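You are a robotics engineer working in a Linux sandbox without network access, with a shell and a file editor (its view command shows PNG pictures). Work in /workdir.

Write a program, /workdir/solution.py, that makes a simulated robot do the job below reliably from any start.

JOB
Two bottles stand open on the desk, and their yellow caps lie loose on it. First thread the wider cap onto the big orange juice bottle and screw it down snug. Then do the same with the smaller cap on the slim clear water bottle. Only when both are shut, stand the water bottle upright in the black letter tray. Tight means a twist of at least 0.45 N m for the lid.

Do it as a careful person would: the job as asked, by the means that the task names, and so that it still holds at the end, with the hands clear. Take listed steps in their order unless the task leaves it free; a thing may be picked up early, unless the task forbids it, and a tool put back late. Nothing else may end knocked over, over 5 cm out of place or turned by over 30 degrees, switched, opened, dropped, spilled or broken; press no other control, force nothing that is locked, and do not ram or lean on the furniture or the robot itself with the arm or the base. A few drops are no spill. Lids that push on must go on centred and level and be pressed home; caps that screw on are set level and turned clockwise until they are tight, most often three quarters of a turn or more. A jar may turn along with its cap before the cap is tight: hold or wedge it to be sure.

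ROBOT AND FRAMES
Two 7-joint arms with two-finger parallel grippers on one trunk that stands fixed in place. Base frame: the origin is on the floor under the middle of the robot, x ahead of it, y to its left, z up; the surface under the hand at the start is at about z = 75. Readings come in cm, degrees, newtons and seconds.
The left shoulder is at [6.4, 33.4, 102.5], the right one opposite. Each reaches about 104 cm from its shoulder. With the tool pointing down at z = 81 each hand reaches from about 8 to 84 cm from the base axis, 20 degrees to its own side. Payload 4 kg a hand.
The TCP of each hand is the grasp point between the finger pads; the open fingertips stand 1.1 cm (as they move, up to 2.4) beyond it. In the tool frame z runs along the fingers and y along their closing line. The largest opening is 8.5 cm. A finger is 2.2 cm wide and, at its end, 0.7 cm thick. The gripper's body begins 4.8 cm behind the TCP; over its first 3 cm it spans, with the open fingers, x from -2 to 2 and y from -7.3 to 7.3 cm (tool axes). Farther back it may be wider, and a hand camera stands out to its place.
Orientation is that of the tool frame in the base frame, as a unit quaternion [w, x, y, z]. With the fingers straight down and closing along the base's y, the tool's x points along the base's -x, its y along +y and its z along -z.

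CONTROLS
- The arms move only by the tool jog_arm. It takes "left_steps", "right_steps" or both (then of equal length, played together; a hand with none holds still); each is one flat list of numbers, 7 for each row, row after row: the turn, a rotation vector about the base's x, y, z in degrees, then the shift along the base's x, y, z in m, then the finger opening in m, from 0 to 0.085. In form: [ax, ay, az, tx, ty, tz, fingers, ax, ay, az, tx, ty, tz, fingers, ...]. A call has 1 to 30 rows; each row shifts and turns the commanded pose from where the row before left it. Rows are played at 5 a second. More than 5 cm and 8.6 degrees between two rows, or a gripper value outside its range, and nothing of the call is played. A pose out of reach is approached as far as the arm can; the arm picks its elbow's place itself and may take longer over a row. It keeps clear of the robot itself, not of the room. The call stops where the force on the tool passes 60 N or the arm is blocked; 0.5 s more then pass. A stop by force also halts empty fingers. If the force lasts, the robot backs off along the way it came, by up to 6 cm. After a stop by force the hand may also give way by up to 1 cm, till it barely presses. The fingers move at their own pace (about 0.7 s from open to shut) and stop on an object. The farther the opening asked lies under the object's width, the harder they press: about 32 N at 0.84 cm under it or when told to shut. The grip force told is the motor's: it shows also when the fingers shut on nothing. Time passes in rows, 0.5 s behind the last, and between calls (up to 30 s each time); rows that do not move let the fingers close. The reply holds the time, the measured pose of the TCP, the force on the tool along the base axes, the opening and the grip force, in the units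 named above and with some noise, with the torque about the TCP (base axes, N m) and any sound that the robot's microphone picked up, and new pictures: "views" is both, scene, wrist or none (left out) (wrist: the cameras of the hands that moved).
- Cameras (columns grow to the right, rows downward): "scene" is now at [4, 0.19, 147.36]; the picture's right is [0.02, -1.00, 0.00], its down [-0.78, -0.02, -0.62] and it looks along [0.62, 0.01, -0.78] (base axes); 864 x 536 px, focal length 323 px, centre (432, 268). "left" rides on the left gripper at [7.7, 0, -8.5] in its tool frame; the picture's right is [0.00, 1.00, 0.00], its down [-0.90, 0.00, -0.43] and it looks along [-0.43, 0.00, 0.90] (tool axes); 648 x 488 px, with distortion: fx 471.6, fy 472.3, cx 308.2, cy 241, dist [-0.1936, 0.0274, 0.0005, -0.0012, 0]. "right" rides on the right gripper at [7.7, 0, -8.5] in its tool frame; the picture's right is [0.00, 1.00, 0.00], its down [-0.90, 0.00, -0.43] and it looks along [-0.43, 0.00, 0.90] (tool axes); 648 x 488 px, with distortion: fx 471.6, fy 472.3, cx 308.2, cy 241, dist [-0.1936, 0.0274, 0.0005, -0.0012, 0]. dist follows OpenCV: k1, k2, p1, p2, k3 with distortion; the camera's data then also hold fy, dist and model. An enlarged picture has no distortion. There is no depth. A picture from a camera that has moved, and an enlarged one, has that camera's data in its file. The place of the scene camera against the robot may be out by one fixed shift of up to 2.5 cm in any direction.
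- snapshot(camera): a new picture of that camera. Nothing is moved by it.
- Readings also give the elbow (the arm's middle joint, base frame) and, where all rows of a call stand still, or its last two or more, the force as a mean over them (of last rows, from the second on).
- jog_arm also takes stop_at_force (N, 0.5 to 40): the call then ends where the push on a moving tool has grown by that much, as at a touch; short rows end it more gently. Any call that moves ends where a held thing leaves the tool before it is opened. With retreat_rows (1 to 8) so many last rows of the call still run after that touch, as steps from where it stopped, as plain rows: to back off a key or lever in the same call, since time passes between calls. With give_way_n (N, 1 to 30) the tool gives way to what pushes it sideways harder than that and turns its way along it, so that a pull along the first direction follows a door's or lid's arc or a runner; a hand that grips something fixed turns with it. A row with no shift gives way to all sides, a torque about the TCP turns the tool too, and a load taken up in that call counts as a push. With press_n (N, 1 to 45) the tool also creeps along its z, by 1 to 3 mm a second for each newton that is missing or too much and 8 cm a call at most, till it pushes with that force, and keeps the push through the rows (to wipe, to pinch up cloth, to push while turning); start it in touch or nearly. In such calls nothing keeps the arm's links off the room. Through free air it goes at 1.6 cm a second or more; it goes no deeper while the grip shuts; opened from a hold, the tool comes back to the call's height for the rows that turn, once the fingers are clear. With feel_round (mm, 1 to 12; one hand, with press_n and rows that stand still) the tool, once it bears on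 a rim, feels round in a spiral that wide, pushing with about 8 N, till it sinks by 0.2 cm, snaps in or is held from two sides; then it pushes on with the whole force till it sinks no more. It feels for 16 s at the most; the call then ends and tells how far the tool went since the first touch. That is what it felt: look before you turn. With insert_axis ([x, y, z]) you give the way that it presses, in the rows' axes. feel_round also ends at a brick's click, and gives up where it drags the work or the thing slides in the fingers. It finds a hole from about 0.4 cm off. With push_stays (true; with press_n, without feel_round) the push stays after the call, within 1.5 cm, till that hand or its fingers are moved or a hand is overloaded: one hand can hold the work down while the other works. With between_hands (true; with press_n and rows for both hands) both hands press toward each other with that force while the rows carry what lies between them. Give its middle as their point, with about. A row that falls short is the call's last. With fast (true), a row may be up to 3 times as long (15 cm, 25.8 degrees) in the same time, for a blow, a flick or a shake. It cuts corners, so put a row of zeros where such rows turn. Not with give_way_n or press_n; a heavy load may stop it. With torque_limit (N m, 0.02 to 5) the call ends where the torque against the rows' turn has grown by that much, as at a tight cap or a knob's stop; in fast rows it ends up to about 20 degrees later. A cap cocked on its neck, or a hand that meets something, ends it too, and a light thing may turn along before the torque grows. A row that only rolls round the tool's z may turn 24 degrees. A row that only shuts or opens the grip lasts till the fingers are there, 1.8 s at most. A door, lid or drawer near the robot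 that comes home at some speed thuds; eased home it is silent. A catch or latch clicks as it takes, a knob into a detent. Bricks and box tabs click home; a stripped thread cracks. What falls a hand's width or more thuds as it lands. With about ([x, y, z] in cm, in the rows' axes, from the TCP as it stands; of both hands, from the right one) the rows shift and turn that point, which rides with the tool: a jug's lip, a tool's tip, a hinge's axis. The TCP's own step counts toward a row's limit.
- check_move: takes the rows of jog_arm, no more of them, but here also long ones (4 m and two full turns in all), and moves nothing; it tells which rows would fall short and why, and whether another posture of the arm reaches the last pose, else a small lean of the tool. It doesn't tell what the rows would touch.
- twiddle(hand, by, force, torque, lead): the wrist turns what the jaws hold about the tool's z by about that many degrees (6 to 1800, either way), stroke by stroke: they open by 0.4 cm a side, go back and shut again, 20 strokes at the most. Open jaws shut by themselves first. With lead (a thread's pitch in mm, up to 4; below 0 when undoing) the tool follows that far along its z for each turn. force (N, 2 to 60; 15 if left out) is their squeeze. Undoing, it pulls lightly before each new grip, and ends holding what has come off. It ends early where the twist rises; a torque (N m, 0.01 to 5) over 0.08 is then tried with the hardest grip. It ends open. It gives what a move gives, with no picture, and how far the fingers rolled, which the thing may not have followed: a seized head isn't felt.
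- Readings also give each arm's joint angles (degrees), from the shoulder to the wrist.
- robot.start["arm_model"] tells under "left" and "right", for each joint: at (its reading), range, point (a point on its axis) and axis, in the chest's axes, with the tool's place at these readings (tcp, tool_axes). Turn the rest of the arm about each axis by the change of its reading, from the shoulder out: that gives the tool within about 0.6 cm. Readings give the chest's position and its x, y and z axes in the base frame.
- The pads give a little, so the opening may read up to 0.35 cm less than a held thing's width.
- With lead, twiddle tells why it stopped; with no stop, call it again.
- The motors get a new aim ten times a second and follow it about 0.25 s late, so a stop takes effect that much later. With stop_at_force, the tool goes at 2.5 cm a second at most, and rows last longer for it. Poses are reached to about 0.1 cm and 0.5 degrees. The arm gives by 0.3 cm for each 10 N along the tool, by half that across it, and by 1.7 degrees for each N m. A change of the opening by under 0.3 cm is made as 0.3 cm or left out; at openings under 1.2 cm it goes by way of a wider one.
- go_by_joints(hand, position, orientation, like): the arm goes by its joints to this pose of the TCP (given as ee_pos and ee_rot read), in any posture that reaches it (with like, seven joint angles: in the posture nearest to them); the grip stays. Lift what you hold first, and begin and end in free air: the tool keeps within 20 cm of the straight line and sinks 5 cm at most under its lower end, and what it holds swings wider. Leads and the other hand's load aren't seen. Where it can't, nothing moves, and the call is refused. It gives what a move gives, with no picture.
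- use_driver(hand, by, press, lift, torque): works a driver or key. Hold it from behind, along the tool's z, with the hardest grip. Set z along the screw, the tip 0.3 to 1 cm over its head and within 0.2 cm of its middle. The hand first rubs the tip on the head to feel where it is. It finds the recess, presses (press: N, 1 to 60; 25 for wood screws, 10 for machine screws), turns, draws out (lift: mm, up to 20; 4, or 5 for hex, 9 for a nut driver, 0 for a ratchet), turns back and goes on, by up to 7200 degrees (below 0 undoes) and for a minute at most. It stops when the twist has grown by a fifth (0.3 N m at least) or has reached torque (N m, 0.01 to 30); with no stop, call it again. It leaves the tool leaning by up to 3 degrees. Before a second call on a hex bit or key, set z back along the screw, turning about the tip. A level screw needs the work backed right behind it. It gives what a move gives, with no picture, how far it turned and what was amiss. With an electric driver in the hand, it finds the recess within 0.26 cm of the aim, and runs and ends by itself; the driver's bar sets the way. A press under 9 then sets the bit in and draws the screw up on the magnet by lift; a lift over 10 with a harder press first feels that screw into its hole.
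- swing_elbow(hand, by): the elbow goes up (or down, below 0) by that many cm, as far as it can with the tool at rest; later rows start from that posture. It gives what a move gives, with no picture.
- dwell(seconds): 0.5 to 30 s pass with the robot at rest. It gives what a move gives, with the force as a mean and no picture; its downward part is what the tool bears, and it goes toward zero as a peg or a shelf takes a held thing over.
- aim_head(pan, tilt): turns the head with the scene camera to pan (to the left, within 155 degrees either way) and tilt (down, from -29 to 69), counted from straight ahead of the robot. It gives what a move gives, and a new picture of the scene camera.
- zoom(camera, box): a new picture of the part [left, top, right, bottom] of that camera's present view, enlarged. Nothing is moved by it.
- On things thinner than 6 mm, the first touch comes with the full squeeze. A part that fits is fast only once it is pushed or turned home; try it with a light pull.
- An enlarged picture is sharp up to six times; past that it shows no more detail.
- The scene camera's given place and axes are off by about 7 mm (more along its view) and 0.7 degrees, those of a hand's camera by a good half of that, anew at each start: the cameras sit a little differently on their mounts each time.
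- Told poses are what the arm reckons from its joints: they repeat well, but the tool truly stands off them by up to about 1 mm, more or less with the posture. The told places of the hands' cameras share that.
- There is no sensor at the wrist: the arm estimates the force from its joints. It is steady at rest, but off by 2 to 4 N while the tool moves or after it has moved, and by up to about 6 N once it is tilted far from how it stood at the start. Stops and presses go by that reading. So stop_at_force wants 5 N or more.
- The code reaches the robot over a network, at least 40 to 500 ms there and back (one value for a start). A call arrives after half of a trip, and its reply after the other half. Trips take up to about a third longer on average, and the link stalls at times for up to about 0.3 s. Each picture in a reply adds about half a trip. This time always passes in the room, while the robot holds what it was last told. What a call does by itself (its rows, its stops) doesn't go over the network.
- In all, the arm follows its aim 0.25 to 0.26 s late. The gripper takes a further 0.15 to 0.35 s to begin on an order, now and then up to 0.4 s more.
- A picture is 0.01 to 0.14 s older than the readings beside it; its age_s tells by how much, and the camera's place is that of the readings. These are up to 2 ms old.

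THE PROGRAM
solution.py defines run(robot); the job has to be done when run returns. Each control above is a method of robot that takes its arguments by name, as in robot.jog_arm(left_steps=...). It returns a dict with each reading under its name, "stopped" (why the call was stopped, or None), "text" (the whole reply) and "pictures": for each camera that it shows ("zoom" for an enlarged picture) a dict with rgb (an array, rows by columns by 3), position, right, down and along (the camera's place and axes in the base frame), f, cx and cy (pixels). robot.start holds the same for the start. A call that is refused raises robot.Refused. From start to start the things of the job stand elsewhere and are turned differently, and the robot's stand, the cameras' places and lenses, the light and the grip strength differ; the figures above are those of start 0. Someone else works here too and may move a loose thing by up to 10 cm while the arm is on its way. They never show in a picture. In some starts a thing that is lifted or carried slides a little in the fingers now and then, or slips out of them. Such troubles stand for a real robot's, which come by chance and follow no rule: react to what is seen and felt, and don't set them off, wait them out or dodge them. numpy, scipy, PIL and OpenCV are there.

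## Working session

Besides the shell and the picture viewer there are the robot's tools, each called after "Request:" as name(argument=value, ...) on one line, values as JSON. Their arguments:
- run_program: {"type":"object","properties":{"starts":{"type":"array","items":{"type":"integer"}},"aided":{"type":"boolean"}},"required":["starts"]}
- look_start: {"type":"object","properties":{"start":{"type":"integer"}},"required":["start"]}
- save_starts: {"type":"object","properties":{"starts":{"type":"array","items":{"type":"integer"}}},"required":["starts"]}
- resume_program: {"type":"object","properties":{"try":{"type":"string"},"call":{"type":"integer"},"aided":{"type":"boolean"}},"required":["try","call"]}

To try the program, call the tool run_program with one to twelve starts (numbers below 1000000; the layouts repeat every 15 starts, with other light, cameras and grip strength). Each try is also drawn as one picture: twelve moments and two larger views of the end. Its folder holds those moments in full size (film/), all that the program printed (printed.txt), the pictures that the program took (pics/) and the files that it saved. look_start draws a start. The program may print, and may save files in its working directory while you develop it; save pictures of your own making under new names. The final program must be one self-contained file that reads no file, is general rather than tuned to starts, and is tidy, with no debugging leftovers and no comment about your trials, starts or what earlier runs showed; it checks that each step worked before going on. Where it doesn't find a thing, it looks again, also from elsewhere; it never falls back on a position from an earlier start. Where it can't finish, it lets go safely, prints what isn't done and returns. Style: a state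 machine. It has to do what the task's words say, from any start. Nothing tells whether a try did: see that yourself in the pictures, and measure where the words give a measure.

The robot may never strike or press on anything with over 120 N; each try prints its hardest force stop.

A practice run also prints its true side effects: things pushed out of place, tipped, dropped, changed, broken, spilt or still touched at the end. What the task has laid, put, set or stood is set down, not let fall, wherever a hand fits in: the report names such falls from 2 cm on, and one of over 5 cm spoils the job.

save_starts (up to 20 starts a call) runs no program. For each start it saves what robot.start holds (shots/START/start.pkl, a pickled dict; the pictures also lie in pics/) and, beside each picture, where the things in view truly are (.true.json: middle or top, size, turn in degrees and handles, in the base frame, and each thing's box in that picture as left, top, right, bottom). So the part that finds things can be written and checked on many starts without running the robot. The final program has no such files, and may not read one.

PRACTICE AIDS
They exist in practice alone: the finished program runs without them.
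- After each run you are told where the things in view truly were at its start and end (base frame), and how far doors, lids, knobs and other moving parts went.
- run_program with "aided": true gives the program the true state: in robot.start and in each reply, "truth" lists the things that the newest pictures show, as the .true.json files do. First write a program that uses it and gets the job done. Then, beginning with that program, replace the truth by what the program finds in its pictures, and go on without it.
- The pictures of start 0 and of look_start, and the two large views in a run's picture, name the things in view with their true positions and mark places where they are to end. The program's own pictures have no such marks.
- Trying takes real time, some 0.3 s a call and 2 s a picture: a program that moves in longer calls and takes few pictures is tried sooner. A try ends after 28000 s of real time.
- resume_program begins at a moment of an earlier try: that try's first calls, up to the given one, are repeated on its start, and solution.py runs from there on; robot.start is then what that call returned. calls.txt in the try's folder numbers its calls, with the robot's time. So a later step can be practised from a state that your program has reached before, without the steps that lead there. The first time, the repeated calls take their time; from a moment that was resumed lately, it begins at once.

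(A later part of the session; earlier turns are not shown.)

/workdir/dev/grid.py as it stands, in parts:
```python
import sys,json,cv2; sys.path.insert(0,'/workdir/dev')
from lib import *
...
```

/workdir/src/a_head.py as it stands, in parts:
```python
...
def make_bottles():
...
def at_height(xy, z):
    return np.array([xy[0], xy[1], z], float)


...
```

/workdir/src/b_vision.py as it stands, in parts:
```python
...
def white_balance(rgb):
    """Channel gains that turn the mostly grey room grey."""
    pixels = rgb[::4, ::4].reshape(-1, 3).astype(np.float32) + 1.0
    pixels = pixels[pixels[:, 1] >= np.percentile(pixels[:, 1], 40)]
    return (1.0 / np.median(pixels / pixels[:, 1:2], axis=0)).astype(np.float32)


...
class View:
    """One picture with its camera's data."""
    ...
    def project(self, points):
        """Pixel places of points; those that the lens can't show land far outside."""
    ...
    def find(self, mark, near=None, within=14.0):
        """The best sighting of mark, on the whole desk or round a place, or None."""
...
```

Request:
run_program(starts=[0], aided=true)

```text
start 0: the program ran to its end; ended at 420 s after 233 calls; force stops 0; side effects: none; picture: runs/016_start0/film.png
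truly, at the start (base frame, cm): orange juice bottle middle [66.1, -33.0, 85.4], turned 60.0 degrees; water bottle middle [48.2, 10.4, 85.6], turned 63.0 degrees; letter tray top [45.2, 36.9, 75.4], turned 176.0 degrees; lid middle [42.0, -34.0, 75.7], turned 90.0 degrees; lid middle [40.0, -10.0, 75.6], turned 90.0 degrees
truly, at the end (base frame, cm): orange juice bottle middle [66.0, -33.0, 85.4], turned 58.0 degrees; water bottle middle [47.2, 37.1, 86.0], turned 46.0 degrees; letter tray top [45.2, 36.9, 75.4], turned 176.0 degrees; lid middle [47.2, 37.1, 96.4], turned -118.0 degrees
ttle', [48.12, 10.16])]
      truth #217 lette [45.2, 36.9, 75.4] yaw 176.0 tilt None
      truth #217 lette [45.2, 36.9, 78.2] yaw 176.0 tilt 0
      truth #218 lette [45.2, 36.9, 75.4] yaw 176.0 tilt None
      truth #218 lette [45.2, 36.9, 78.2] yaw 176.0 tilt 0
      truth #219 lette [45.2, 36.9, 75.4] yaw 176.0 tilt None
      truth #219 lette [45.2, 36.9, 78.2] yaw 176.0 tilt 0
      truth #220 lette [45.2, 36.9, 75.4] yaw 176.0 tilt None
      truth #220 lette [45.2, 36.9, 78.2] yaw 176.0 tilt 0
      truth #221 lette [45.2, 36.9, 75.4] yaw 176.0 tilt None
      truth #221 lette [45.2, 36.9, 78.2] yaw 176.0 tilt 0
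      truth #222 lette [45.2, 36.9, 75.4] yaw 176.0 tilt None
      truth #222 lette [45.2, 36.9, 78.2] yaw 176.0 tilt 0
      truth #223 lette [45.2, 36.9, 75.4] yaw 176.0 tilt None
      truth #223 lette [45.2, 36.9, 78.2] yaw 176.0 tilt 0
      truth #224 lette [45.2, 36.9, 75.4] yaw 176.0 tilt None
      truth #224 lette [45.2, 36.9, 78.2] yaw 176.0 tilt 0
      truth #225 lette [45.2, 36.9, 75.4] yaw 176.0 tilt None
      truth #225 lette [45.2, 36.9, 78.2] yaw 176.0 tilt 0
      truth #226 water [48.0, 10.7, 93.7] yaw 46.0 tilt 0
      truth #226 lette [45.2, 36.9, 75.4] yaw 176.0 tilt None
      truth #226 lid3.2 [48.0, 10.7, 104.0] yaw -118.0 tilt 0
      truth #226 lette [45.2, 36.9, 78.2] yaw 176.0 tilt 0
      truth #227 water [47.2, 37.0, 93.7] yaw 46.0 tilt 0
      truth #227 lette [45.2, 36.9, 75.4] yaw 176.0 tilt None
      truth #227 lid3.2 [47.2, 37.0, 104.1] yaw -118.0 tilt 0
      truth #227 lette [45.2, 36.9, 78.2] yaw 176.0 tilt 0
      truth #228 water [47.2, 37.1, 88.1] yaw 46.0 tilt 0
      truth #228 lette [45.2, 36.9, 75.4] yaw 176.0 tilt None
      truth #228 lid3.2 [47.2, 37.0, 98.4] yaw -118.0 tilt 0
      truth #228 lette [45.2, 36.9, 78.2] yaw 176.0 tilt 0
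      truth #229 water [47.2, 37.1, 86.1] yaw 46.0 tilt 0
      truth #229 lette [45.2, 36.9, 75.4] yaw 176.0 tilt None
      truth #229 lid3.2 [47.2, 37.0, 96.4] yaw -118.0 tilt 0
      truth #229 lette [45.2, 36.9, 78.3] yaw 176.0 tilt 0
      truth #230 lette [45.2, 36.9, 75.4] yaw 176.0 tilt None
      truth #230 lette [45.2, 36.9, 78.3] yaw 176.0 tilt 0
      truth #231 lette [45.2, 36.9, 75.4] yaw 176.0 tilt None
      truth #231 lette [45.2, 36.9, 78.3] yaw 176.0 tilt 0
      truth #232 lette [45.2, 36.9, 75.4] yaw 176.0 tilt None
      truth #232 lette [45.2, 36.9, 78.3] yaw 176.0 tilt 0
      truth #233 lette [45.2, 36.9, 75.4] yaw 176.0 tilt None
```

```bash
cd /workdir && grep -v lette runs/016_start0/printed.txt | cut -c1-420; cat runs/016_start0/pics/*_right.json | head -c 600; ls runs/016_start0
```

```text
      truth #0 orang [66.1, -33.0, 85.4] yaw 60.0 tilt 0
      truth #0 water [48.2, 10.4, 85.6] yaw 63.0 tilt 0
      truth #0 lid4.1 [42.0, -34.0, 75.7] yaw 90.0 tilt 0
      truth #0 lid3.2 [40.0, -10.0, 75.6] yaw 90.0 tilt 0
[0 s] survey []
[22 s] choose [('juice bottle', [65.5, -33.24]), ('water bottle', [47.87, 9.97]), ('wide cap', [41.76, -34.12]), ('small cap', [39.74, -10.24])]
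[22 s] steady [('juice bottle', [65.5, -33.24]), ('water bottle', [47.87, 9.97]), ('wide cap', [41.76, -34.12]), ('small cap', [39.74, -10.24])]
      truth #29 furni [90.7, -65.6, 75.6] yaw 70.0 tilt 11
      truth #36 orang [66.1, -33.2, 85.4] yaw 59.0 tilt 1
[65 s] fetch_cap [('juice bottle', [66.06, -33.57]), ('water bottle', [47.87, 9.97]), ('wide cap', [41.76, -34.12]), ('small cap', [39.74, -10.24])]
      truth #56 lid4.1 [42.0, -34.1, 101.9] yaw 90.0 tilt 0
[94 s] seat_cap [('juice bottle', [66.06, -33.57]), ('water bottle', [47.87, 9.97]), ('wide cap', [41.92, -34.14]), ('small cap', [39.74, -10.24])]
      truth #57 lid4.1 [42.0, -34.2, 101.9] yaw 54.0 tilt 0
      truth #58 lid4.1 [42.0, -34.2, 101.8] yaw 34.0 tilt 0
      truth #59 lid4.1 [66.1, -33.6, 101.9] yaw 34.0 tilt 0
      truth #60 lid4.1 [66.1, -33.5, 101.9] yaw 98.0 tilt 0
      truth #61 lid4.1 [66.1, -33.6, 97.8] yaw 98.0 tilt 0
      truth #63 lid4.1 [66.2, -33.6, 96.6] yaw 98.0 tilt 0
touch 0.75
      truth #65 lid4.1 [66.2, -33.2, 95.7] yaw 98.0 tilt 0
felt -0.09 [0.05604593 0.35168358] 1]
right joints allow a turn about the tool's z of: [350.0, -30.0]
the right tool went since the first touch: [0.05, 0.32, -0.86]
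chest position: [-0.05, 0.03, 102.49]
chest axes: [[1.0, 0.0, 0.0005], [0.0, 1.0, -0.0003], [-0.0005, 0.0003, 1.0]]
head pan, tilt: [1.1, 51.7]
stopped in row 10 (right hand): it sank and bears again, or is held from two sides; the commanded pose is now the measured one
[115 s] screw_down [('juice bottle', [66.06, -33.57]), ('water bottle', [47.87, 9.97]), ('small cap', [39.74, -10.24])]
      truth #66 lid4.1 [66.2, -33.2, 95.5] yaw -126.0 tilt 0
      truth #67 lid4.1 [66.2, -33.2, 95.4] yaw -154.0 tilt 0
turned 252 z -0.4 stopped in row 5 (right hand): the torque grew by the amount asked; the commande
[124 s] tighten [('juice bottle', [66.06, -33.57]), ('water bottle', [47.87, 9.97]), ('small cap', [39.74, -10.24])]
      truth #72 lid4.1 [66.2, -33.2, 95.4] yaw -158.0 tilt 0
      truth #80 lid4.1 [66.2, -33.2, 95.4] yaw -163.0 tilt 0
      truth #88 orang [66.3, -33.2, 85.4] yaw 57.0 tilt 0
      truth #88 lid4.1 [66.3, -33.2, 95.4] yaw -169.0 tilt 0
twists [0.48 0.22 0.69 0.71 0.56 0.82] holder gap 6.48 [ 1.   1.1 19.9]
[152 s] let_go [('juice bottle', [66.06, -33.57]), ('water bottle', [47.87, 9.97]), ('small cap', [39.74, -10.24])]
      truth #97 orang [66.0, -33.0, 85.4] yaw 58.0 tilt 0
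      truth #97 lid4.1 [66.0, -33.0, 95.4] yaw -167.0 tilt 0
[177 s] choose [('juice bottle', [66.06, -33.57]), ('water bottle', [47.87, 9.97]), ('small cap', [39.74, -10.24])]
[177 s] steady [('juice bottle', [66.06, -33.57]), ('water bottle', [47.87, 9.97]), ('small cap', [39.74, -10.24])]
[233 s] fetch_cap [('juice bottle', [66.06, -33.57]), ('water bottle', [48.12, 10.16]), ('small cap', [39.74, -10.24])]
      truth #141 lid3.2 [39.9, -10.2, 75.7] yaw 90.0 tilt 0
      truth #142 lid3.2 [39.9, -10.2, 101.5] yaw 90.0 tilt 0
[262 s] seat_cap [('juice bottle', [66.06, -33.57]), ('water bottle', [48.12, 10.16]), ('small cap', [39.92, -10.16])]
      truth #143 lid3.2 [48.2, 10.1, 101.5] yaw 90.0 tilt 0
      truth #144 lid3.2 [48.2, 10.2, 101.5] yaw 169.0 tilt 0
      truth #145 lid3.2 [48.2, 10.2, 98.2] yaw 169.0 tilt 0
      truth #146 lid3.2 [48.1, 10.2, 97.0] yaw 169.0 tilt 0
touch 0.76
      truth #148 lid3.2 [48.2, 10.3, 96.3] yaw 169.0 tilt 0
felt 0.12 [0.04110499 0.14032441] ]
right joints allow a turn about the tool's z of: [350.0, -30.0]
the right tool went since the first touch: [0.04, 0.11, -0.63]
chest position: [-0.03, -0.02, 102.48]
chest axes: [[1.0, 0.0, 0.0003], [0.0, 1.0, 0.0001], [-0.0003, -0.0001, 1.0]]
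head pan, tilt: [1.1, 51.7]
stopped in row 10 (right hand): it sank and bears again, or is held from two sides; the commanded pose is now the measured one
[278 s] screw_down [('juice bottle', [66.06, -33.57]), ('water bottle', [48.12, 10.16])]
      truth #149 lid3.2 [48.2, 10.3, 96.1] yaw -55.0 tilt 0
      truth #150 lid3.2 [48.1, 10.3, 96.0] yaw -85.0 tilt 0
turned 254 z -0.16 stopped in row 5 (right hand): the torque grew by the amount asked; the commande
[287 s] tighten [('juice bottle', [66.06, -33.57]), ('water bottle', [48.12, 10.16])]
      truth #155 lid3.2 [48.2, 10.3, 96.0] yaw -89.0 tilt 0
      truth #163 lid3.2 [48.1, 10.3, 96.0] yaw -94.0 tilt 0
      truth #171 lid3.2 [48.1, 10.3, 96.0] yaw -100.0 tilt 0
      truth #179 water [48.1, 10.3, 85.7] yaw 59.0 tilt 0
      truth #179 lid3.2 [48.1, 10.3, 96.0] yaw -105.0 tilt 1
      truth #187 water [48.0, 10.3, 85.7] yaw 55.0 tilt 0
      truth #187 lid3.2 [48.0, 10.3, 96.0] yaw -109.0 tilt 1
      truth #195 water [47.9, 10.4, 85.7] yaw 50.0 tilt 0
      truth #195 lid3.2 [48.0, 10.4, 96.0] yaw -114.0 tilt 0
      truth #203 water [48.0, 10.5, 85.6] yaw 46.0 tilt 0
      truth #203 lid3.2 [48.0, 10.5, 96.0] yaw -119.0 tilt 0
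twists [0.08 0.12 0.32 0.53 0.34 0.42 0.26 0.43 0.28 0.6  0.64 0.64 0.32 0.52] holder gap 3.8 [-2.2 -1.1 18.4]
[352 s] let_go [('juice bottle', [66.06, -33.57]), ('water bottle', [48.12, 10.16])]
      truth #212 water [48.1, 10.7, 85.7] yaw 47.0 tilt 1
      truth #212 lid3.2 [48.1, 10.9, 96.0] yaw -117.0 tilt 1
      truth #213 water [48.0, 10.5, 85.6] yaw 47.0 tilt 0
      truth #213 lid3.2 [48.0, 10.5, 96.0] yaw -117.0 tilt 0
[376 s] choose [('juice bottle', [66.06, -33.57]), ('water bottle', [48.12, 10.16])]
[376 s] stow [('juice bottle', [66.06, -33.57]), ('water bottle', [48.12, 10.16])]
      truth #226 water [48.0, 10.7, 93.7] yaw 46.0 tilt 0
      truth #226 lid3.2 [48.0, 10.7, 104.0] yaw -118.0 tilt 0
      truth #227 water [47.2, 37.0, 93.7] yaw 46.0 tilt 0
      truth #227 lid3.2 [47.2, 37.0, 104.1] yaw -118.0 tilt 0
      truth #228 water [47.2, 37.1, 88.1] yaw 46.0 tilt 0
      truth #228 lid3.2 [47.2, 37.0, 98.4] yaw -118.0 tilt 0
      truth #229 water [47.2, 37.1, 86.1] yaw 46.0 tilt 0
      truth #229 lid3.2 [47.2, 37.0, 96.4] yaw -118.0 tilt 0
{"position": [37.7, -35.6, 120.11], "right": [-0.0019, 1.0, 0.0], "down": [0.9025, 0.0016, 0.4308], "along": [0.4308, 0.0008, -0.9025], "f": 471.6, "cx": 308.2, "cy": 241.0, "fy": 472.3, "dist": [-0.1936, 0.0274, 0.0005, -0.0012, 0], "model": "radial", "age_s": 0.117}{"position": [33.01, -41.47, 119.49], "right": [-0.5266, 0.8501, -0.0021], "down": [0.7669, 0.4762, 0.4302], "along": [0.3668, 0.225, -0.9027], "f": 471.6, "cx": 308.2, "cy": 241.0, "fy": 472.3, "dist": [-0.1936, 0.0274, 0.0005, -0.0012, 0], "model": "radial", "age_s": 0.119}{"position": [55.42, -40.04, 119.52], "right": [-0.5709,calls.txt
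film
film.png
log.txt
pics
printed.txt
solution.py
```

View /workdir/runs/016_start0/film.png

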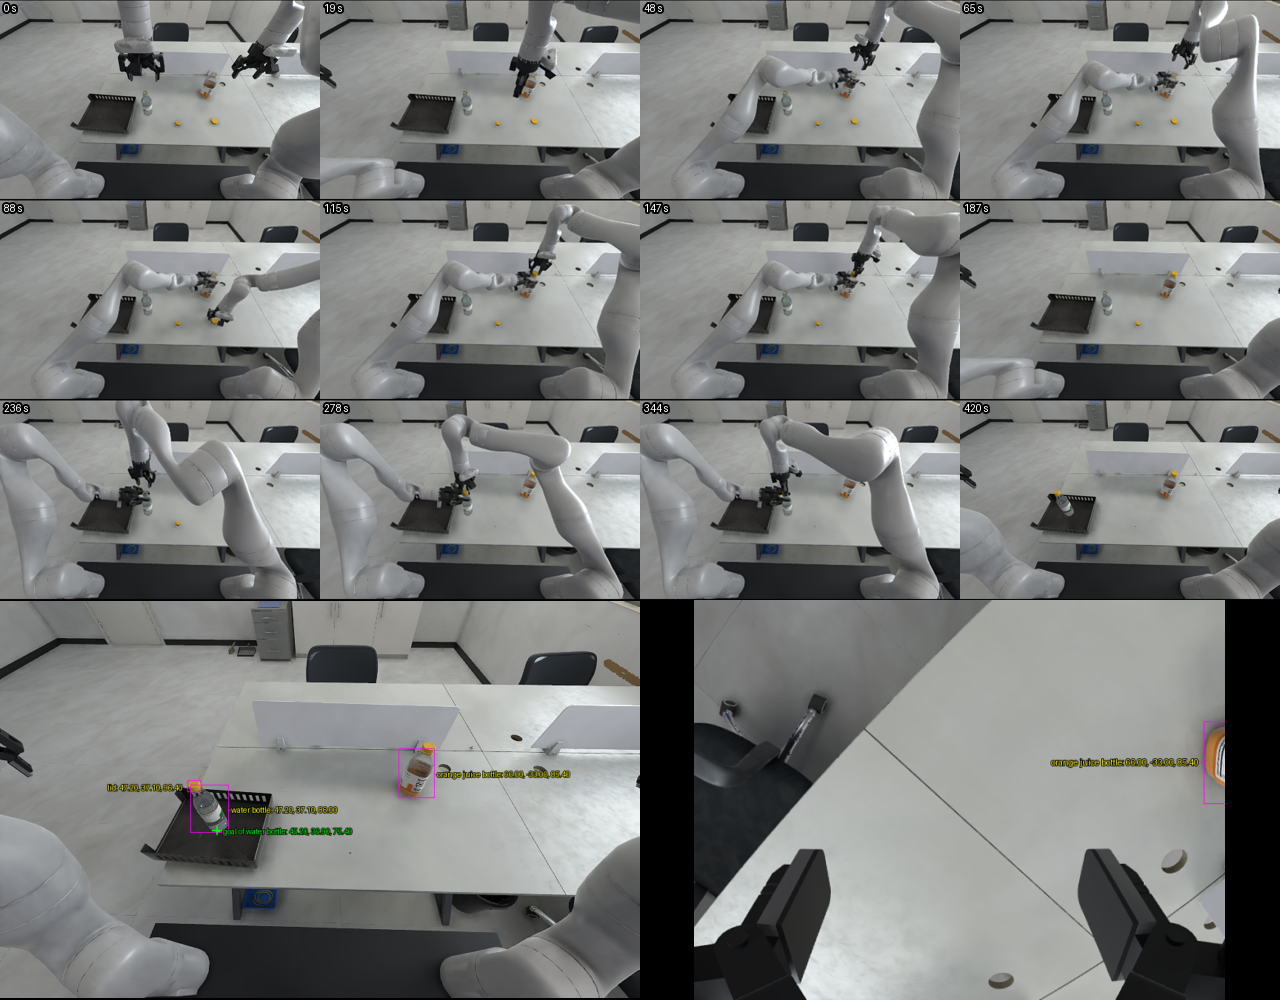

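```bash
cd /workdir && grep -v lette runs/016_start0/log.txt | sed -n 22,110p | cut -c1-200; ls runs/016_start0/pics | grep png | tr '\n' ' '
```

```text
#18 go_by_joints [-0.0, 38.0, -0.0, 41.0, 0.0, 101.0, -90.0] t=26.9 right n=0 p=[62.58, -33.27, 111.03] g=8.51/0.0 F=[0.0, 0.3, -0.2] Tz=0.02 q=[0, 38, 1, 41, -1, 102, -90]
#19 snapshot {'camera': 'right'}
#20 jog_arm {} t=28.8 right n=6 p=[65.73, -33.26, 103.43] g=8.51/0.1 F=[0.2, -0.6, 1.2] Tz=0.08 q=[0, 42, 1, 46, -1, 91, -89]
#21 jog_arm {} t=30.0 right n=3 p=[65.72, -33.28, 103.47] g=8.51/0.1 F=[1.0, 1.4, 0.2] Tz=0.11 q=[-5, 43, -12, 46, 8, 92, -80]
#22 snapshot {'camera': 'right'}
#23 jog_arm {} t=34.1 right n=12 p=[65.75, -33.24, 103.42] g=8.51/0.1 F=[0.0, 1.6, -0.5] Tz=0.11 q=[-16, 48, -47, 45, 33, 96, 89]
#24 snapshot {'camera': 'right'}
#25 go_by_joints [25.0, 38.0, 0.0, 93.0, 69.0, -50.0, 134.0] t=42.5 left n=0 p=[60.24, -17.08, 108.96] g=8.51/0.1 F=[-1.9, -0.1, 3.3] Tz=0.22 q=[26, 38, 1, 93, 68, -50, 134]
#26 snapshot {'camera': 'right'}
#27 jog_arm {} t=45.6 left n=12 p=[63.87, -26.56, 96.47] g=8.51/0.0 F=[-2.5, -0.4, 1.5] Tz=0.48 q=[32, 57, 0, 78, 59, -47, 142]
#28 snapshot {'camera': 'right'}
#29 jog_arm {} t=47.7 left n=7 p=[66.07, -33.23, 93.52] g=8.51/0.0 F=[-3.3, 0.1, 0.2] Tz=0.53 q=[36, 66, 0, 62, 60, -41, 136]
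      truth #29 furni [90.7, -65.6, 75.6] yaw 70.0 tilt 11
#30 snapshot {'camera': 'right'}
#31 jog_arm {} t=49.2 left n=4 p=[66.06, -33.23, 91.02] g=8.51/0.1 F=[-1.2, -1.7, 2.8] Tz=0.49 q=[36, 68, 0, 62, 58, -42, 139]
#32 jog_arm {} t=50.4 left n=3 p=[66.13, -33.18, 91.02] g=8.51/0.0 F=[-3.0, -2.1, 0.6] Tz=0.68 q=[36, 69, 0, 62, 58, -42, 139]
#33 jog_arm {} t=51.6 left n=3 p=[66.04, -33.28, 90.99] g=8.51/0.1 F=[-2.7, -2.1, 1.1] Tz=0.54 q=[36, 69, 0, 62, 58, -42, 139]
#34 jog_arm {} t=53.5 left n=6 p=[66.06, -33.27, 91.0] g=7.85/0.0 F=[-2.6, -1.5, 0.1] Tz=0.48 q=[36, 69, 0, 62, 58, -43, 139]
#35 jog_arm {} t=55.7 left n=6 p=[66.11, -33.26, 91.07] g=6.52/31.3 F=[-1.4, -0.9, 3.0] Tz=0.39 q=[36, 69, 0, 62, 58, -42, 139]
#36 jog_arm {'press_n': 19.0, 'insert_axis': [0, 0, -1], 'push_stays': True} t=58.7 left n=12 p=[66.13, -33.44, 91.1] g=6.52/30.4 F=[-3.1, 5.2, 18.7] Tz=0.06 q=[36, 70, -1, 61, 56, -44, 141]
      truth #36 orang [66.1, -33.2, 85.4] yaw 59.0 tilt 1
#37 jog_arm {} t=59.9 right n=3 p=[66.06, -33.22, 103.47] g=8.51/0.1 F=[-0.9, 0.1, 1.0] Tz=-0.08 q=[-16, 49, -49, 44, 35, 97, 88]
#38 jog_arm {} t=61.1 right n=3 p=[66.03, -33.29, 103.49] g=8.51/0.1 F=[-1.2, 0.6, -0.2] Tz=0.02 q=[-17, 50, -53, 44, 39, 98, 104]
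#39 snapshot {'camera': 'right'}
#40 jog_arm {} t=65.0 right n=12 p=[66.04, -33.27, 103.48] g=8.51/0.1 F=[0.5, 1.0, 0.8] Tz=-0.07 q=[16, 46, 44, 47, -29, 95, -44]
#41 snapshot {'camera': 'right'}
#42 jog_arm {} t=67.5 right n=6 p=[66.08, -33.25, 103.53] g=6.23/0.1 F=[-0.3, 0.5, 0.0] Tz=-0.02 q=[16, 46, 44, 47, -29, 95, -44]
#43 jog_arm {} t=70.4 right n=12 p=[41.77, -34.11, 103.51] g=6.23/0.0 F=[1.3, -1.4, 0.4] Tz=0.0 q=[41, 10, 51, 101, -8, 73, -47]
#44 jog_arm {} t=71.8 right n=4 p=[41.78, -34.12, 103.51] g=6.19/0.1 F=[0.1, -0.8, 2.0] Tz=-0.03 q=[54, 14, 69, 101, -13, 74, -68]
#45 snapshot {'camera': 'right'}
#46 jog_arm {} t=75.6 right n=12 p=[41.69, -34.2, 103.53] g=6.23/0.1 F=[-1.7, -0.8, 0.4] Tz=-0.04 q=[-51, 17, -63, 98, 16, 74, 78]
#47 snapshot {'camera': 'right'}
#48 jog_arm {} t=77.8 right n=6 p=[41.7, -34.16, 103.49] g=6.19/0.0 F=[0.4, -0.4, 1.3] Tz=0.06 q=[-59, 32, -88, 98, 32, 82, 126]
#49 jog_arm {} t=80.4 right n=10 p=[41.92, -34.16, 83.47] g=6.23/0.1 F=[-0.4, -1.5, 0.5] Tz=0.14 q=[-45, 46, -67, 118, 54, 55, 108]
#50 snapshot {'camera': 'right'}
#51 jog_arm {} t=81.9 right n=4 p=[41.99, -34.11, 80.47] g=6.23/0.2 F=[1.2, 0.4, 0.9] Tz=0.0 q=[-42, 48, -62, 120, 59, 51, 104]
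#52 jog_arm {} t=83.0 right n=3 p=[41.86, -34.18, 80.52] g=6.23/0.0 F=[0.9, 0.6, 0.7] Tz=0.03 q=[-43, 48, -63, 120, 59, 51, 105]
#53 jog_arm {} t=84.2 right n=3 p=[41.93, -34.18, 80.44] g=6.19/0.2 F=[0.7, -1.0, 1.5] Tz=0.24 q=[-43, 48, -62, 120, 59, 51, 104]
#54 jog_arm {'stop_at_force': 9.0} t=87.6 right n=14 p=[41.97, -34.12, 77.41] g=6.19/0.0 F=[0.5, -1.0, 1.0] Tz=0.11 q=[-40, 51, -58, 121, 64, 47, 100]
#55 jog_arm {} t=90.0 right n=6 p=[41.97, -34.13, 77.43] g=4.05/32.1 F=[1.4, 0.4, -0.6] Tz=0.05 q=[-40, 51, -58, 121, 64, 47, 100]
#56 jog_arm {} t=93.9 right n=16 p=[41.93, -34.13, 103.52] g=4.05/31.4 F=[0.1, 0.0, 0.6] Tz=0.0 q=[-58, 32, -88, 98, 32, 82, 126]
      truth #56 lid4.1 [42.0, -34.1, 101.9] yaw 90.0 tilt 0
#57 jog_arm {} t=95.3 right n=4 p=[41.97, -34.13, 103.5] g=4.05/31.7 F=[0.9, -0.3, -0.4] Tz=0.01 q=[-49, 16, -60, 98, 14, 74, 110]
      truth #57 lid4.1 [42.0, -34.2, 101.9] yaw 54.0 tilt 0
#58 jog_arm {} t=96.7 right n=4 p=[41.96, -34.15, 103.48] g=4.05/32.0 F=[1.6, 0.8, -0.9] Tz=0.01 q=[-46, 15, -54, 98, 12, 73, 92]
      truth #58 lid4.1 [42.0, -34.2, 101.8] yaw 34.0 tilt 0
#59 jog_arm {} t=100.3 right n=15 p=[66.05, -33.5, 103.5] g=4.05/31.9 F=[-0.9, -1.0, 1.7] Tz=0.04 q=[-14, 48, -41, 44, 29, 96, 90]
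      truth #59 lid4.1 [66.1, -33.6, 101.9] yaw 34.0 tilt 0
#60 jog_arm {} t=102.4 right n=6 p=[66.05, -33.51, 103.5] g=4.05/31.8 F=[-1.1, -1.5, 0.3] Tz=0.03 q=[-18, 52, -60, 43, 44, 100, 149]
      truth #60 lid4.1 [66.1, -33.5, 101.9] yaw 98.0 tilt 0
#61 jog_arm {} t=104.3 right n=7 p=[66.06, -33.59, 99.37] g=4.05/32.0 F=[0.3, 0.3, 0.9] Tz=0.01 q=[-21, 54, -60, 50, 44, 94, 147]
      truth #61 lid4.1 [66.1, -33.6, 97.8] yaw 98.0 tilt 0
#62 jog_arm {} t=105.5 right n=3 p=[66.09, -33.59, 99.45] g=4.05/31.2 F=[-0.6, -0.5, -0.3] Tz=0.12 q=[-20, 54, -59, 50, 44, 94, 147]
#63 jog_arm {'stop_at_force': 7.0} t=107.9 right n=13 p=[66.09, -33.6, 98.22] g=4.05/32.0 F=[0.5, -0.5, -0.3] Tz=0.05 q=[-21, 54, -59, 53, 44, 92, 146] || stopped in row 9 (right hand): the force on t
      truth #63 lid4.1 [66.2, -33.6, 96.6] yaw 98.0 tilt 0
#64 jog_arm {'press_n': 8} t=109.7 right n=6 p=[66.07, -33.54, 98.19] g=4.05/31.4 F=[0.8, -0.7, 7.6] Tz=-0.01 q=[-21, 54, -59, 53, 44, 91, 146]
#65 jog_arm {'press_n': 10, 'feel_round': 5} t=114.8 right n=10 p=[66.12, -33.22, 97.35] g=4.05/31.2 F=[-1.4, -0.4, -0.1] Tz=-0.03 q=[-21, 54, -59, 54, 44, 90, 146] || the right tool went since the fi
      truth #65 lid4.1 [66.2, -33.2, 95.7] yaw 98.0 tilt 0
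#66 jog_arm {'press_n': 8, 'torque_limit': 0.3} t=122.9 right n=28 p=[66.23, -33.28, 97.07] g=4.05/31.6 F=[-0.3, -1.6, 6.6] Tz=0.04 q=[-4, 44, -8, 55, 5, 81, -58]
      truth #66 lid4.1 [66.2, -33.2, 95.5] yaw -126.0 tilt 0
#67 jog_arm {'press_n': 8, 'torque_limit': 0.3} t=124.5 right n=13 p=[66.18, -33.31, 97.04] g=4.05/32.0 F=[0.3, 0.0, -0.2] Tz=-0.3 q=[-1, 44, -2, 56, 1, 80, -84] || stopped in row 5 (right hand): the 
      truth #67 lid4.1 [66.2, -33.2, 95.4] yaw -154.0 tilt 0
#68 jog_arm {} t=125.9 right n=4 p=[66.21, -33.3, 97.04] g=4.05/31.7 F=[1.3, -1.5, -1.3] Tz=0.51 q=[-1, 43, -1, 56, 0, 80, -85]
#69 dwell {'seconds': 0.5} t=127.0
#70 dwell {'seconds': 0.5} t=128.1
#71 dwell {'seconds': 0.5} t=129.2
#72 jog_arm {} t=130.5 right n=4 p=[66.21, -33.31, 97.04] g=4.05/31.8 F=[-0.2, -1.3, -0.9] Tz=0.31 q=[-1, 43, 0, 56, 0, 80, -88]
      truth #72 lid4.1 [66.2, -33.2, 95.4] yaw -158.0 tilt 0
#73 dwell {'seconds': 0.5} t=131.6
#74 dwell {'seconds': 0.5} t=132.7
#75 dwell {'seconds': 0.5} t=133.8
#76 jog_arm {} t=135.1 right n=4 p=[66.2, -33.29, 97.02] g=4.05/31.8 F=[-0.8, -1.5, -0.9] Tz=0.71 q=[0, 43, 0, 57, 0, 79, -90]
#77 dwell {'seconds': 0.5} t=136.2
#78 dwell {'seconds': 0.5} t=137.3
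#79 dwell {'seconds': 0.5} t=138.4
#80 jog_arm {} t=139.8 right n=4 p=[66.2, -33.29, 97.02] g=4.05/32.0 F=[-0.4, -0.8, -1.4] Tz=0.75 q=[0, 43, 1, 57, -1, 79, -93]
      truth #80 lid4.1 [66.2, -33.2, 95.4] yaw -163.0 tilt 0
#81 dwell {'seconds': 0.5} t=140.9
#82 dwell {'seconds': 0.5} t=141.9
#83 dwell {'seconds': 0.5} t=143.0
#84 jog_arm {} t=144.4 right n=4 p=[66.2, -33.28, 97.02] g=4.05/32.2 F=[1.3, -1.4, -2.7] Tz=0.67 q=[0, 43, 2, 57, -1, 79, -96]
#85 dwell {'seconds': 0.5} t=145.5
#86 dwell {'seconds': 0.5} t=146.6
#87 dwell {'seconds': 0.5} t=147.6
#88 jog_arm {} t=149.0 right n=4 p=[66.22, -33.25, 97.02] g=4.05/31.8 F=[-1.4, -0.3, -1.0] Tz=0.84 q=[1, 43, 3, 57, -1, 79, -99]
      truth #88 orang [66.3, -33.2, 85.4] yaw 57.0 tilt 0
      truth #88 lid4.1 [66.3, -33.2, 95.4] yaw -169.0 tilt 0
#89 dwell {'seconds': 0.5} t=150.1
#90 dwell {'seconds': 0.5} t=151.2
000_left.png 000_right.png 000_scene.png 004_scene.png 005_zoom.png 006_zoom.png 007_zoom.png 008_zoom.png 009_zoom.png 010_zoom.png 013_right.png 015_right.png 018_right.png 020_right.png 023_right.png 026_right.png 029_right.png 032_right.png 034_right.png 037_right.png 048_right.png 051_right.png 056_right.png 059_right.png 062_right.png 130_right.png 133_right.png 136_right.png 139_right.png 141_right.png 143_right.png 153_right.png 155_right.png 161_right.png 163_right.png 167_right.png 257_left.png 259_left.png 
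```

```bash
cd /workdir && cat > dev/vw.py <<'E'
import sys,json,numpy as np,cv2,glob,os
exec(open('/workdir/src/a_head.py').read()+open('/workdir/src/b_vision.py').read())
np.set_printoptions(precision=2,suppress=True,linewidth=170)
def pic(path):
    p=json.load(open(path[:-4]+'.json')); p['rgb']=cv2.imread(path)[...,::-1].copy(); return p
def view(path):
    cam=os.path.basename(path)[4:-4]; cam='scene' if cam=='zoom' else cam
    return View(pic(path),white_balance(pic(os.path.dirname(path)+f'/000_{cam}.png')['rgb']))
def overlay(v,mark,s,size=110,k=3):
    im=cv2.resize(np.clip(v.rgb,0,255).astype(np.uint8)[...,::-1],None,fx=k,fy=k,interpolation=cv2.INTER_CUBIC)
    a=np.linspace(0,6.283,60)
    for z,c in((mark.low,(0,0,255)),(mark.high,(255,0,0))):
        P=v.project(np.stack([s.xy[0]+s.radius*np.cos(a),s.xy[1]+s.radius*np.sin(a),a*0+z],1))
        for p in P: cv2.circle(im,(int((p[0]+.5)*k),int((p[1]+.5)*k)),1,c,-1)
    c=(P.mean(0)*k).astype(int); im=cv2.copyMakeBorder(im,*[size*k]*4,cv2.BORDER_CONSTANT)
    return im[c[1]:c[1]+2*size*k,c[0]:c[0]+2*size*k]
E
python3 - <<'E'
import sys; sys.path.insert(0,'/workdir/dev')
from vw import *
J,W=make_bottles(); ims=[]
for n,t,xy in ((26,J,(66.1,-33)),(29,J,(66.1,-33)),(32,J,(66.1,-33)),(37,J,(66.1,-33)),(48,J,(66.1,-33)),(51,J,(66.1,-33)),(56,J.cap,(42,-34)),(59,J.cap,(42,-34)),(62,J.cap,(42,-34)),(133,W,(48.2,10.4)),(136,W,(48.2,10.4)),(153,W,(48.2,10.4)),(155,W,(48.2,10.4)),(161,W.cap,(40,-10)),(163,W.cap,(40,-10)),(167,W.cap,(40,-10))):
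    v=view(f'/workdir/runs/016_start0/pics/{n:03d}_right.png'); s=v.find(t.mark,near=np.array(xy))
    print(n,t.name,v.origin-at_height(xy,0),s.xy-xy,round(s.radius,2),round(s.support,2))
    if n in(26,29,48,51,133,136): ims.append(overlay(v,t.mark,s,75))
cv2.imwrite('/workdir/pics/o.png',np.vstack([np.hstack(ims[:3]),np.hstack(ims[3:])]))
E
```

```text
26 juice bottle [  1.42  -7.87 111.93] [-0.2  -0.66] 1.81 0.67
29 juice bottle [ -2.29   7.04 111.95] [0.14 0.19] 1.96 0.64
32 juice bottle [ -2.28   7.04 111.96] [0.14 0.2 ] 1.95 0.62
37 juice bottle [ -2.28   7.04 111.96] [0.14 0.2 ] 1.95 0.62
48 juice bottle [ -4.06   6.22 111.98] [ 0.02 -0.13] 1.97 0.61
51 juice bottle [  3.76  -6.91 112.06] [-0.09 -1.01] 1.84 0.76
56 wide cap [  0.13  -7.88 112.03] [-0.23 -0.26] 1.92 1.0
59 wide cap [ -0.78   7.41 111.98] [ 0.08 -0.03] 1.86 0.9
62 wide cap [-7.33  2.4  91.95] [-0.36  0.24] 1.86 0.85
133 water bottle [  6.38  -4.47 111.99] [ 0.12 -0.56] 1.42 0.57
136 water bottle [ -6.97   3.29 111.87] [-0.15  0.19] 1.53 0.69
153 water bottle [ -7.47   1.6  112.  ] [-0.26  0.07] 1.55 0.72
155 water bottle [  7.38  -2.14 111.91] [ 0.07 -0.55] 1.49 0.68
161 small cap [  2.31  -7.59 112.01] [-0.2  -0.32] 1.49 1.0
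163 small cap [ -3.07   6.81 111.9 ] [ 0.04 -0.  ] 1.42 0.83
167 small cap [-6.04  4.67 91.96] [-0.2   0.33] 1.43 0.83
```

View /workdir/pics/o.png

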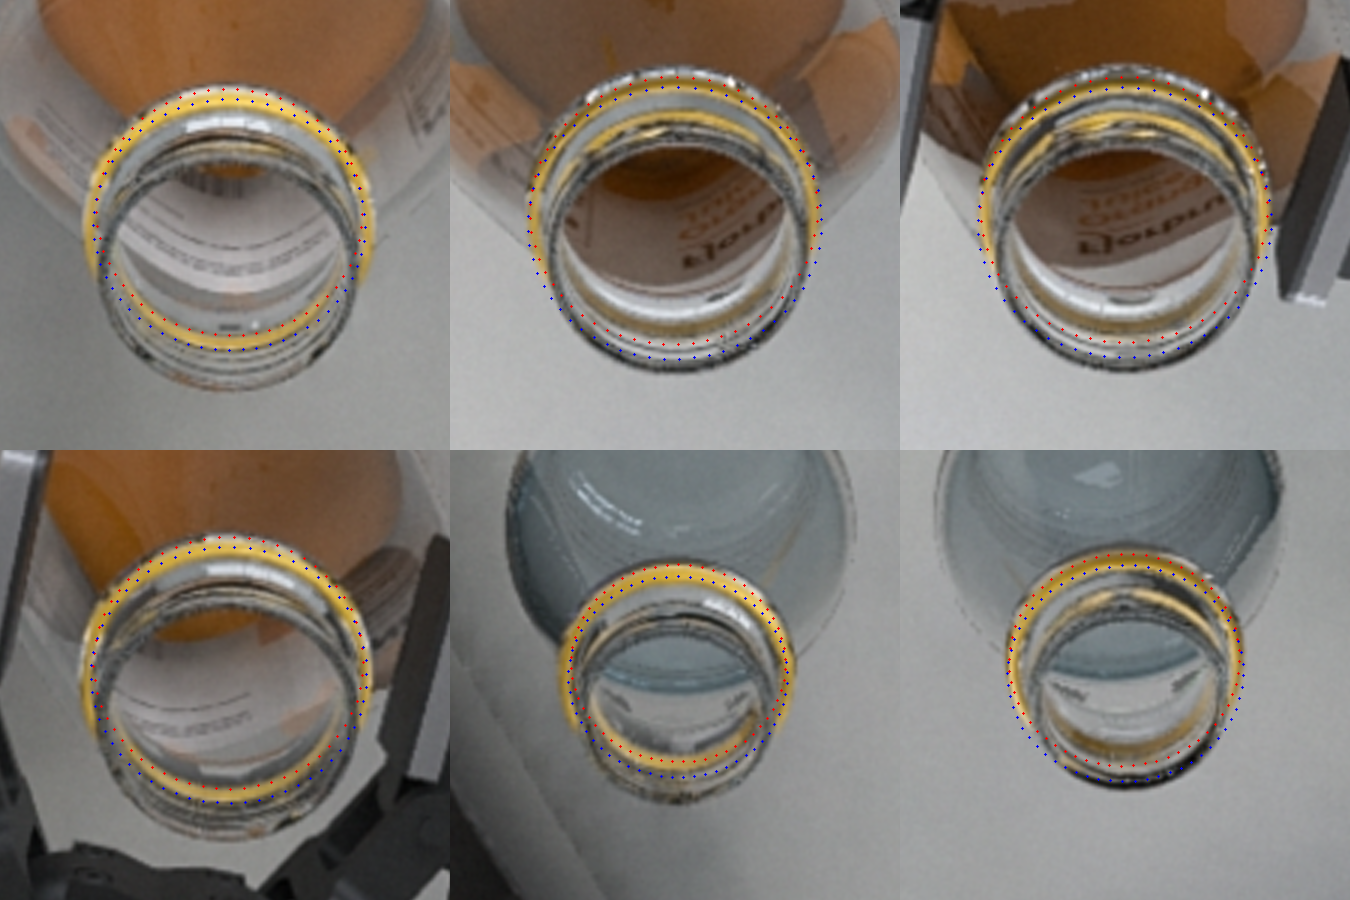

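```bash
cd /workdir && python3 - <<'E'
import sys; sys.path.insert(0,'/workdir/dev')
from vw import *
J,W=make_bottles(); ims=[];ys=[]
for n,t,xy in ((56,J.cap,(42,-34)),(59,J.cap,(42,-34)),(161,W.cap,(40,-10)),(163,W.cap,(40,-10))):
    v=view(f'/workdir/runs/016_start0/pics/{n:03d}_right.png'); s=v.find(t.mark,near=np.array(xy))
    ims.append(overlay(v,t.mark,s,42,4)); v.rgb=np.dstack([v.yellow*300]*3); ys.append(overlay(v,t.mark,s,42,4))
cv2.imwrite('/workdir/pics/o.png',np.vstack([np.hstack(ims),np.hstack(ys)]))
E
```

```text
(no output)
```

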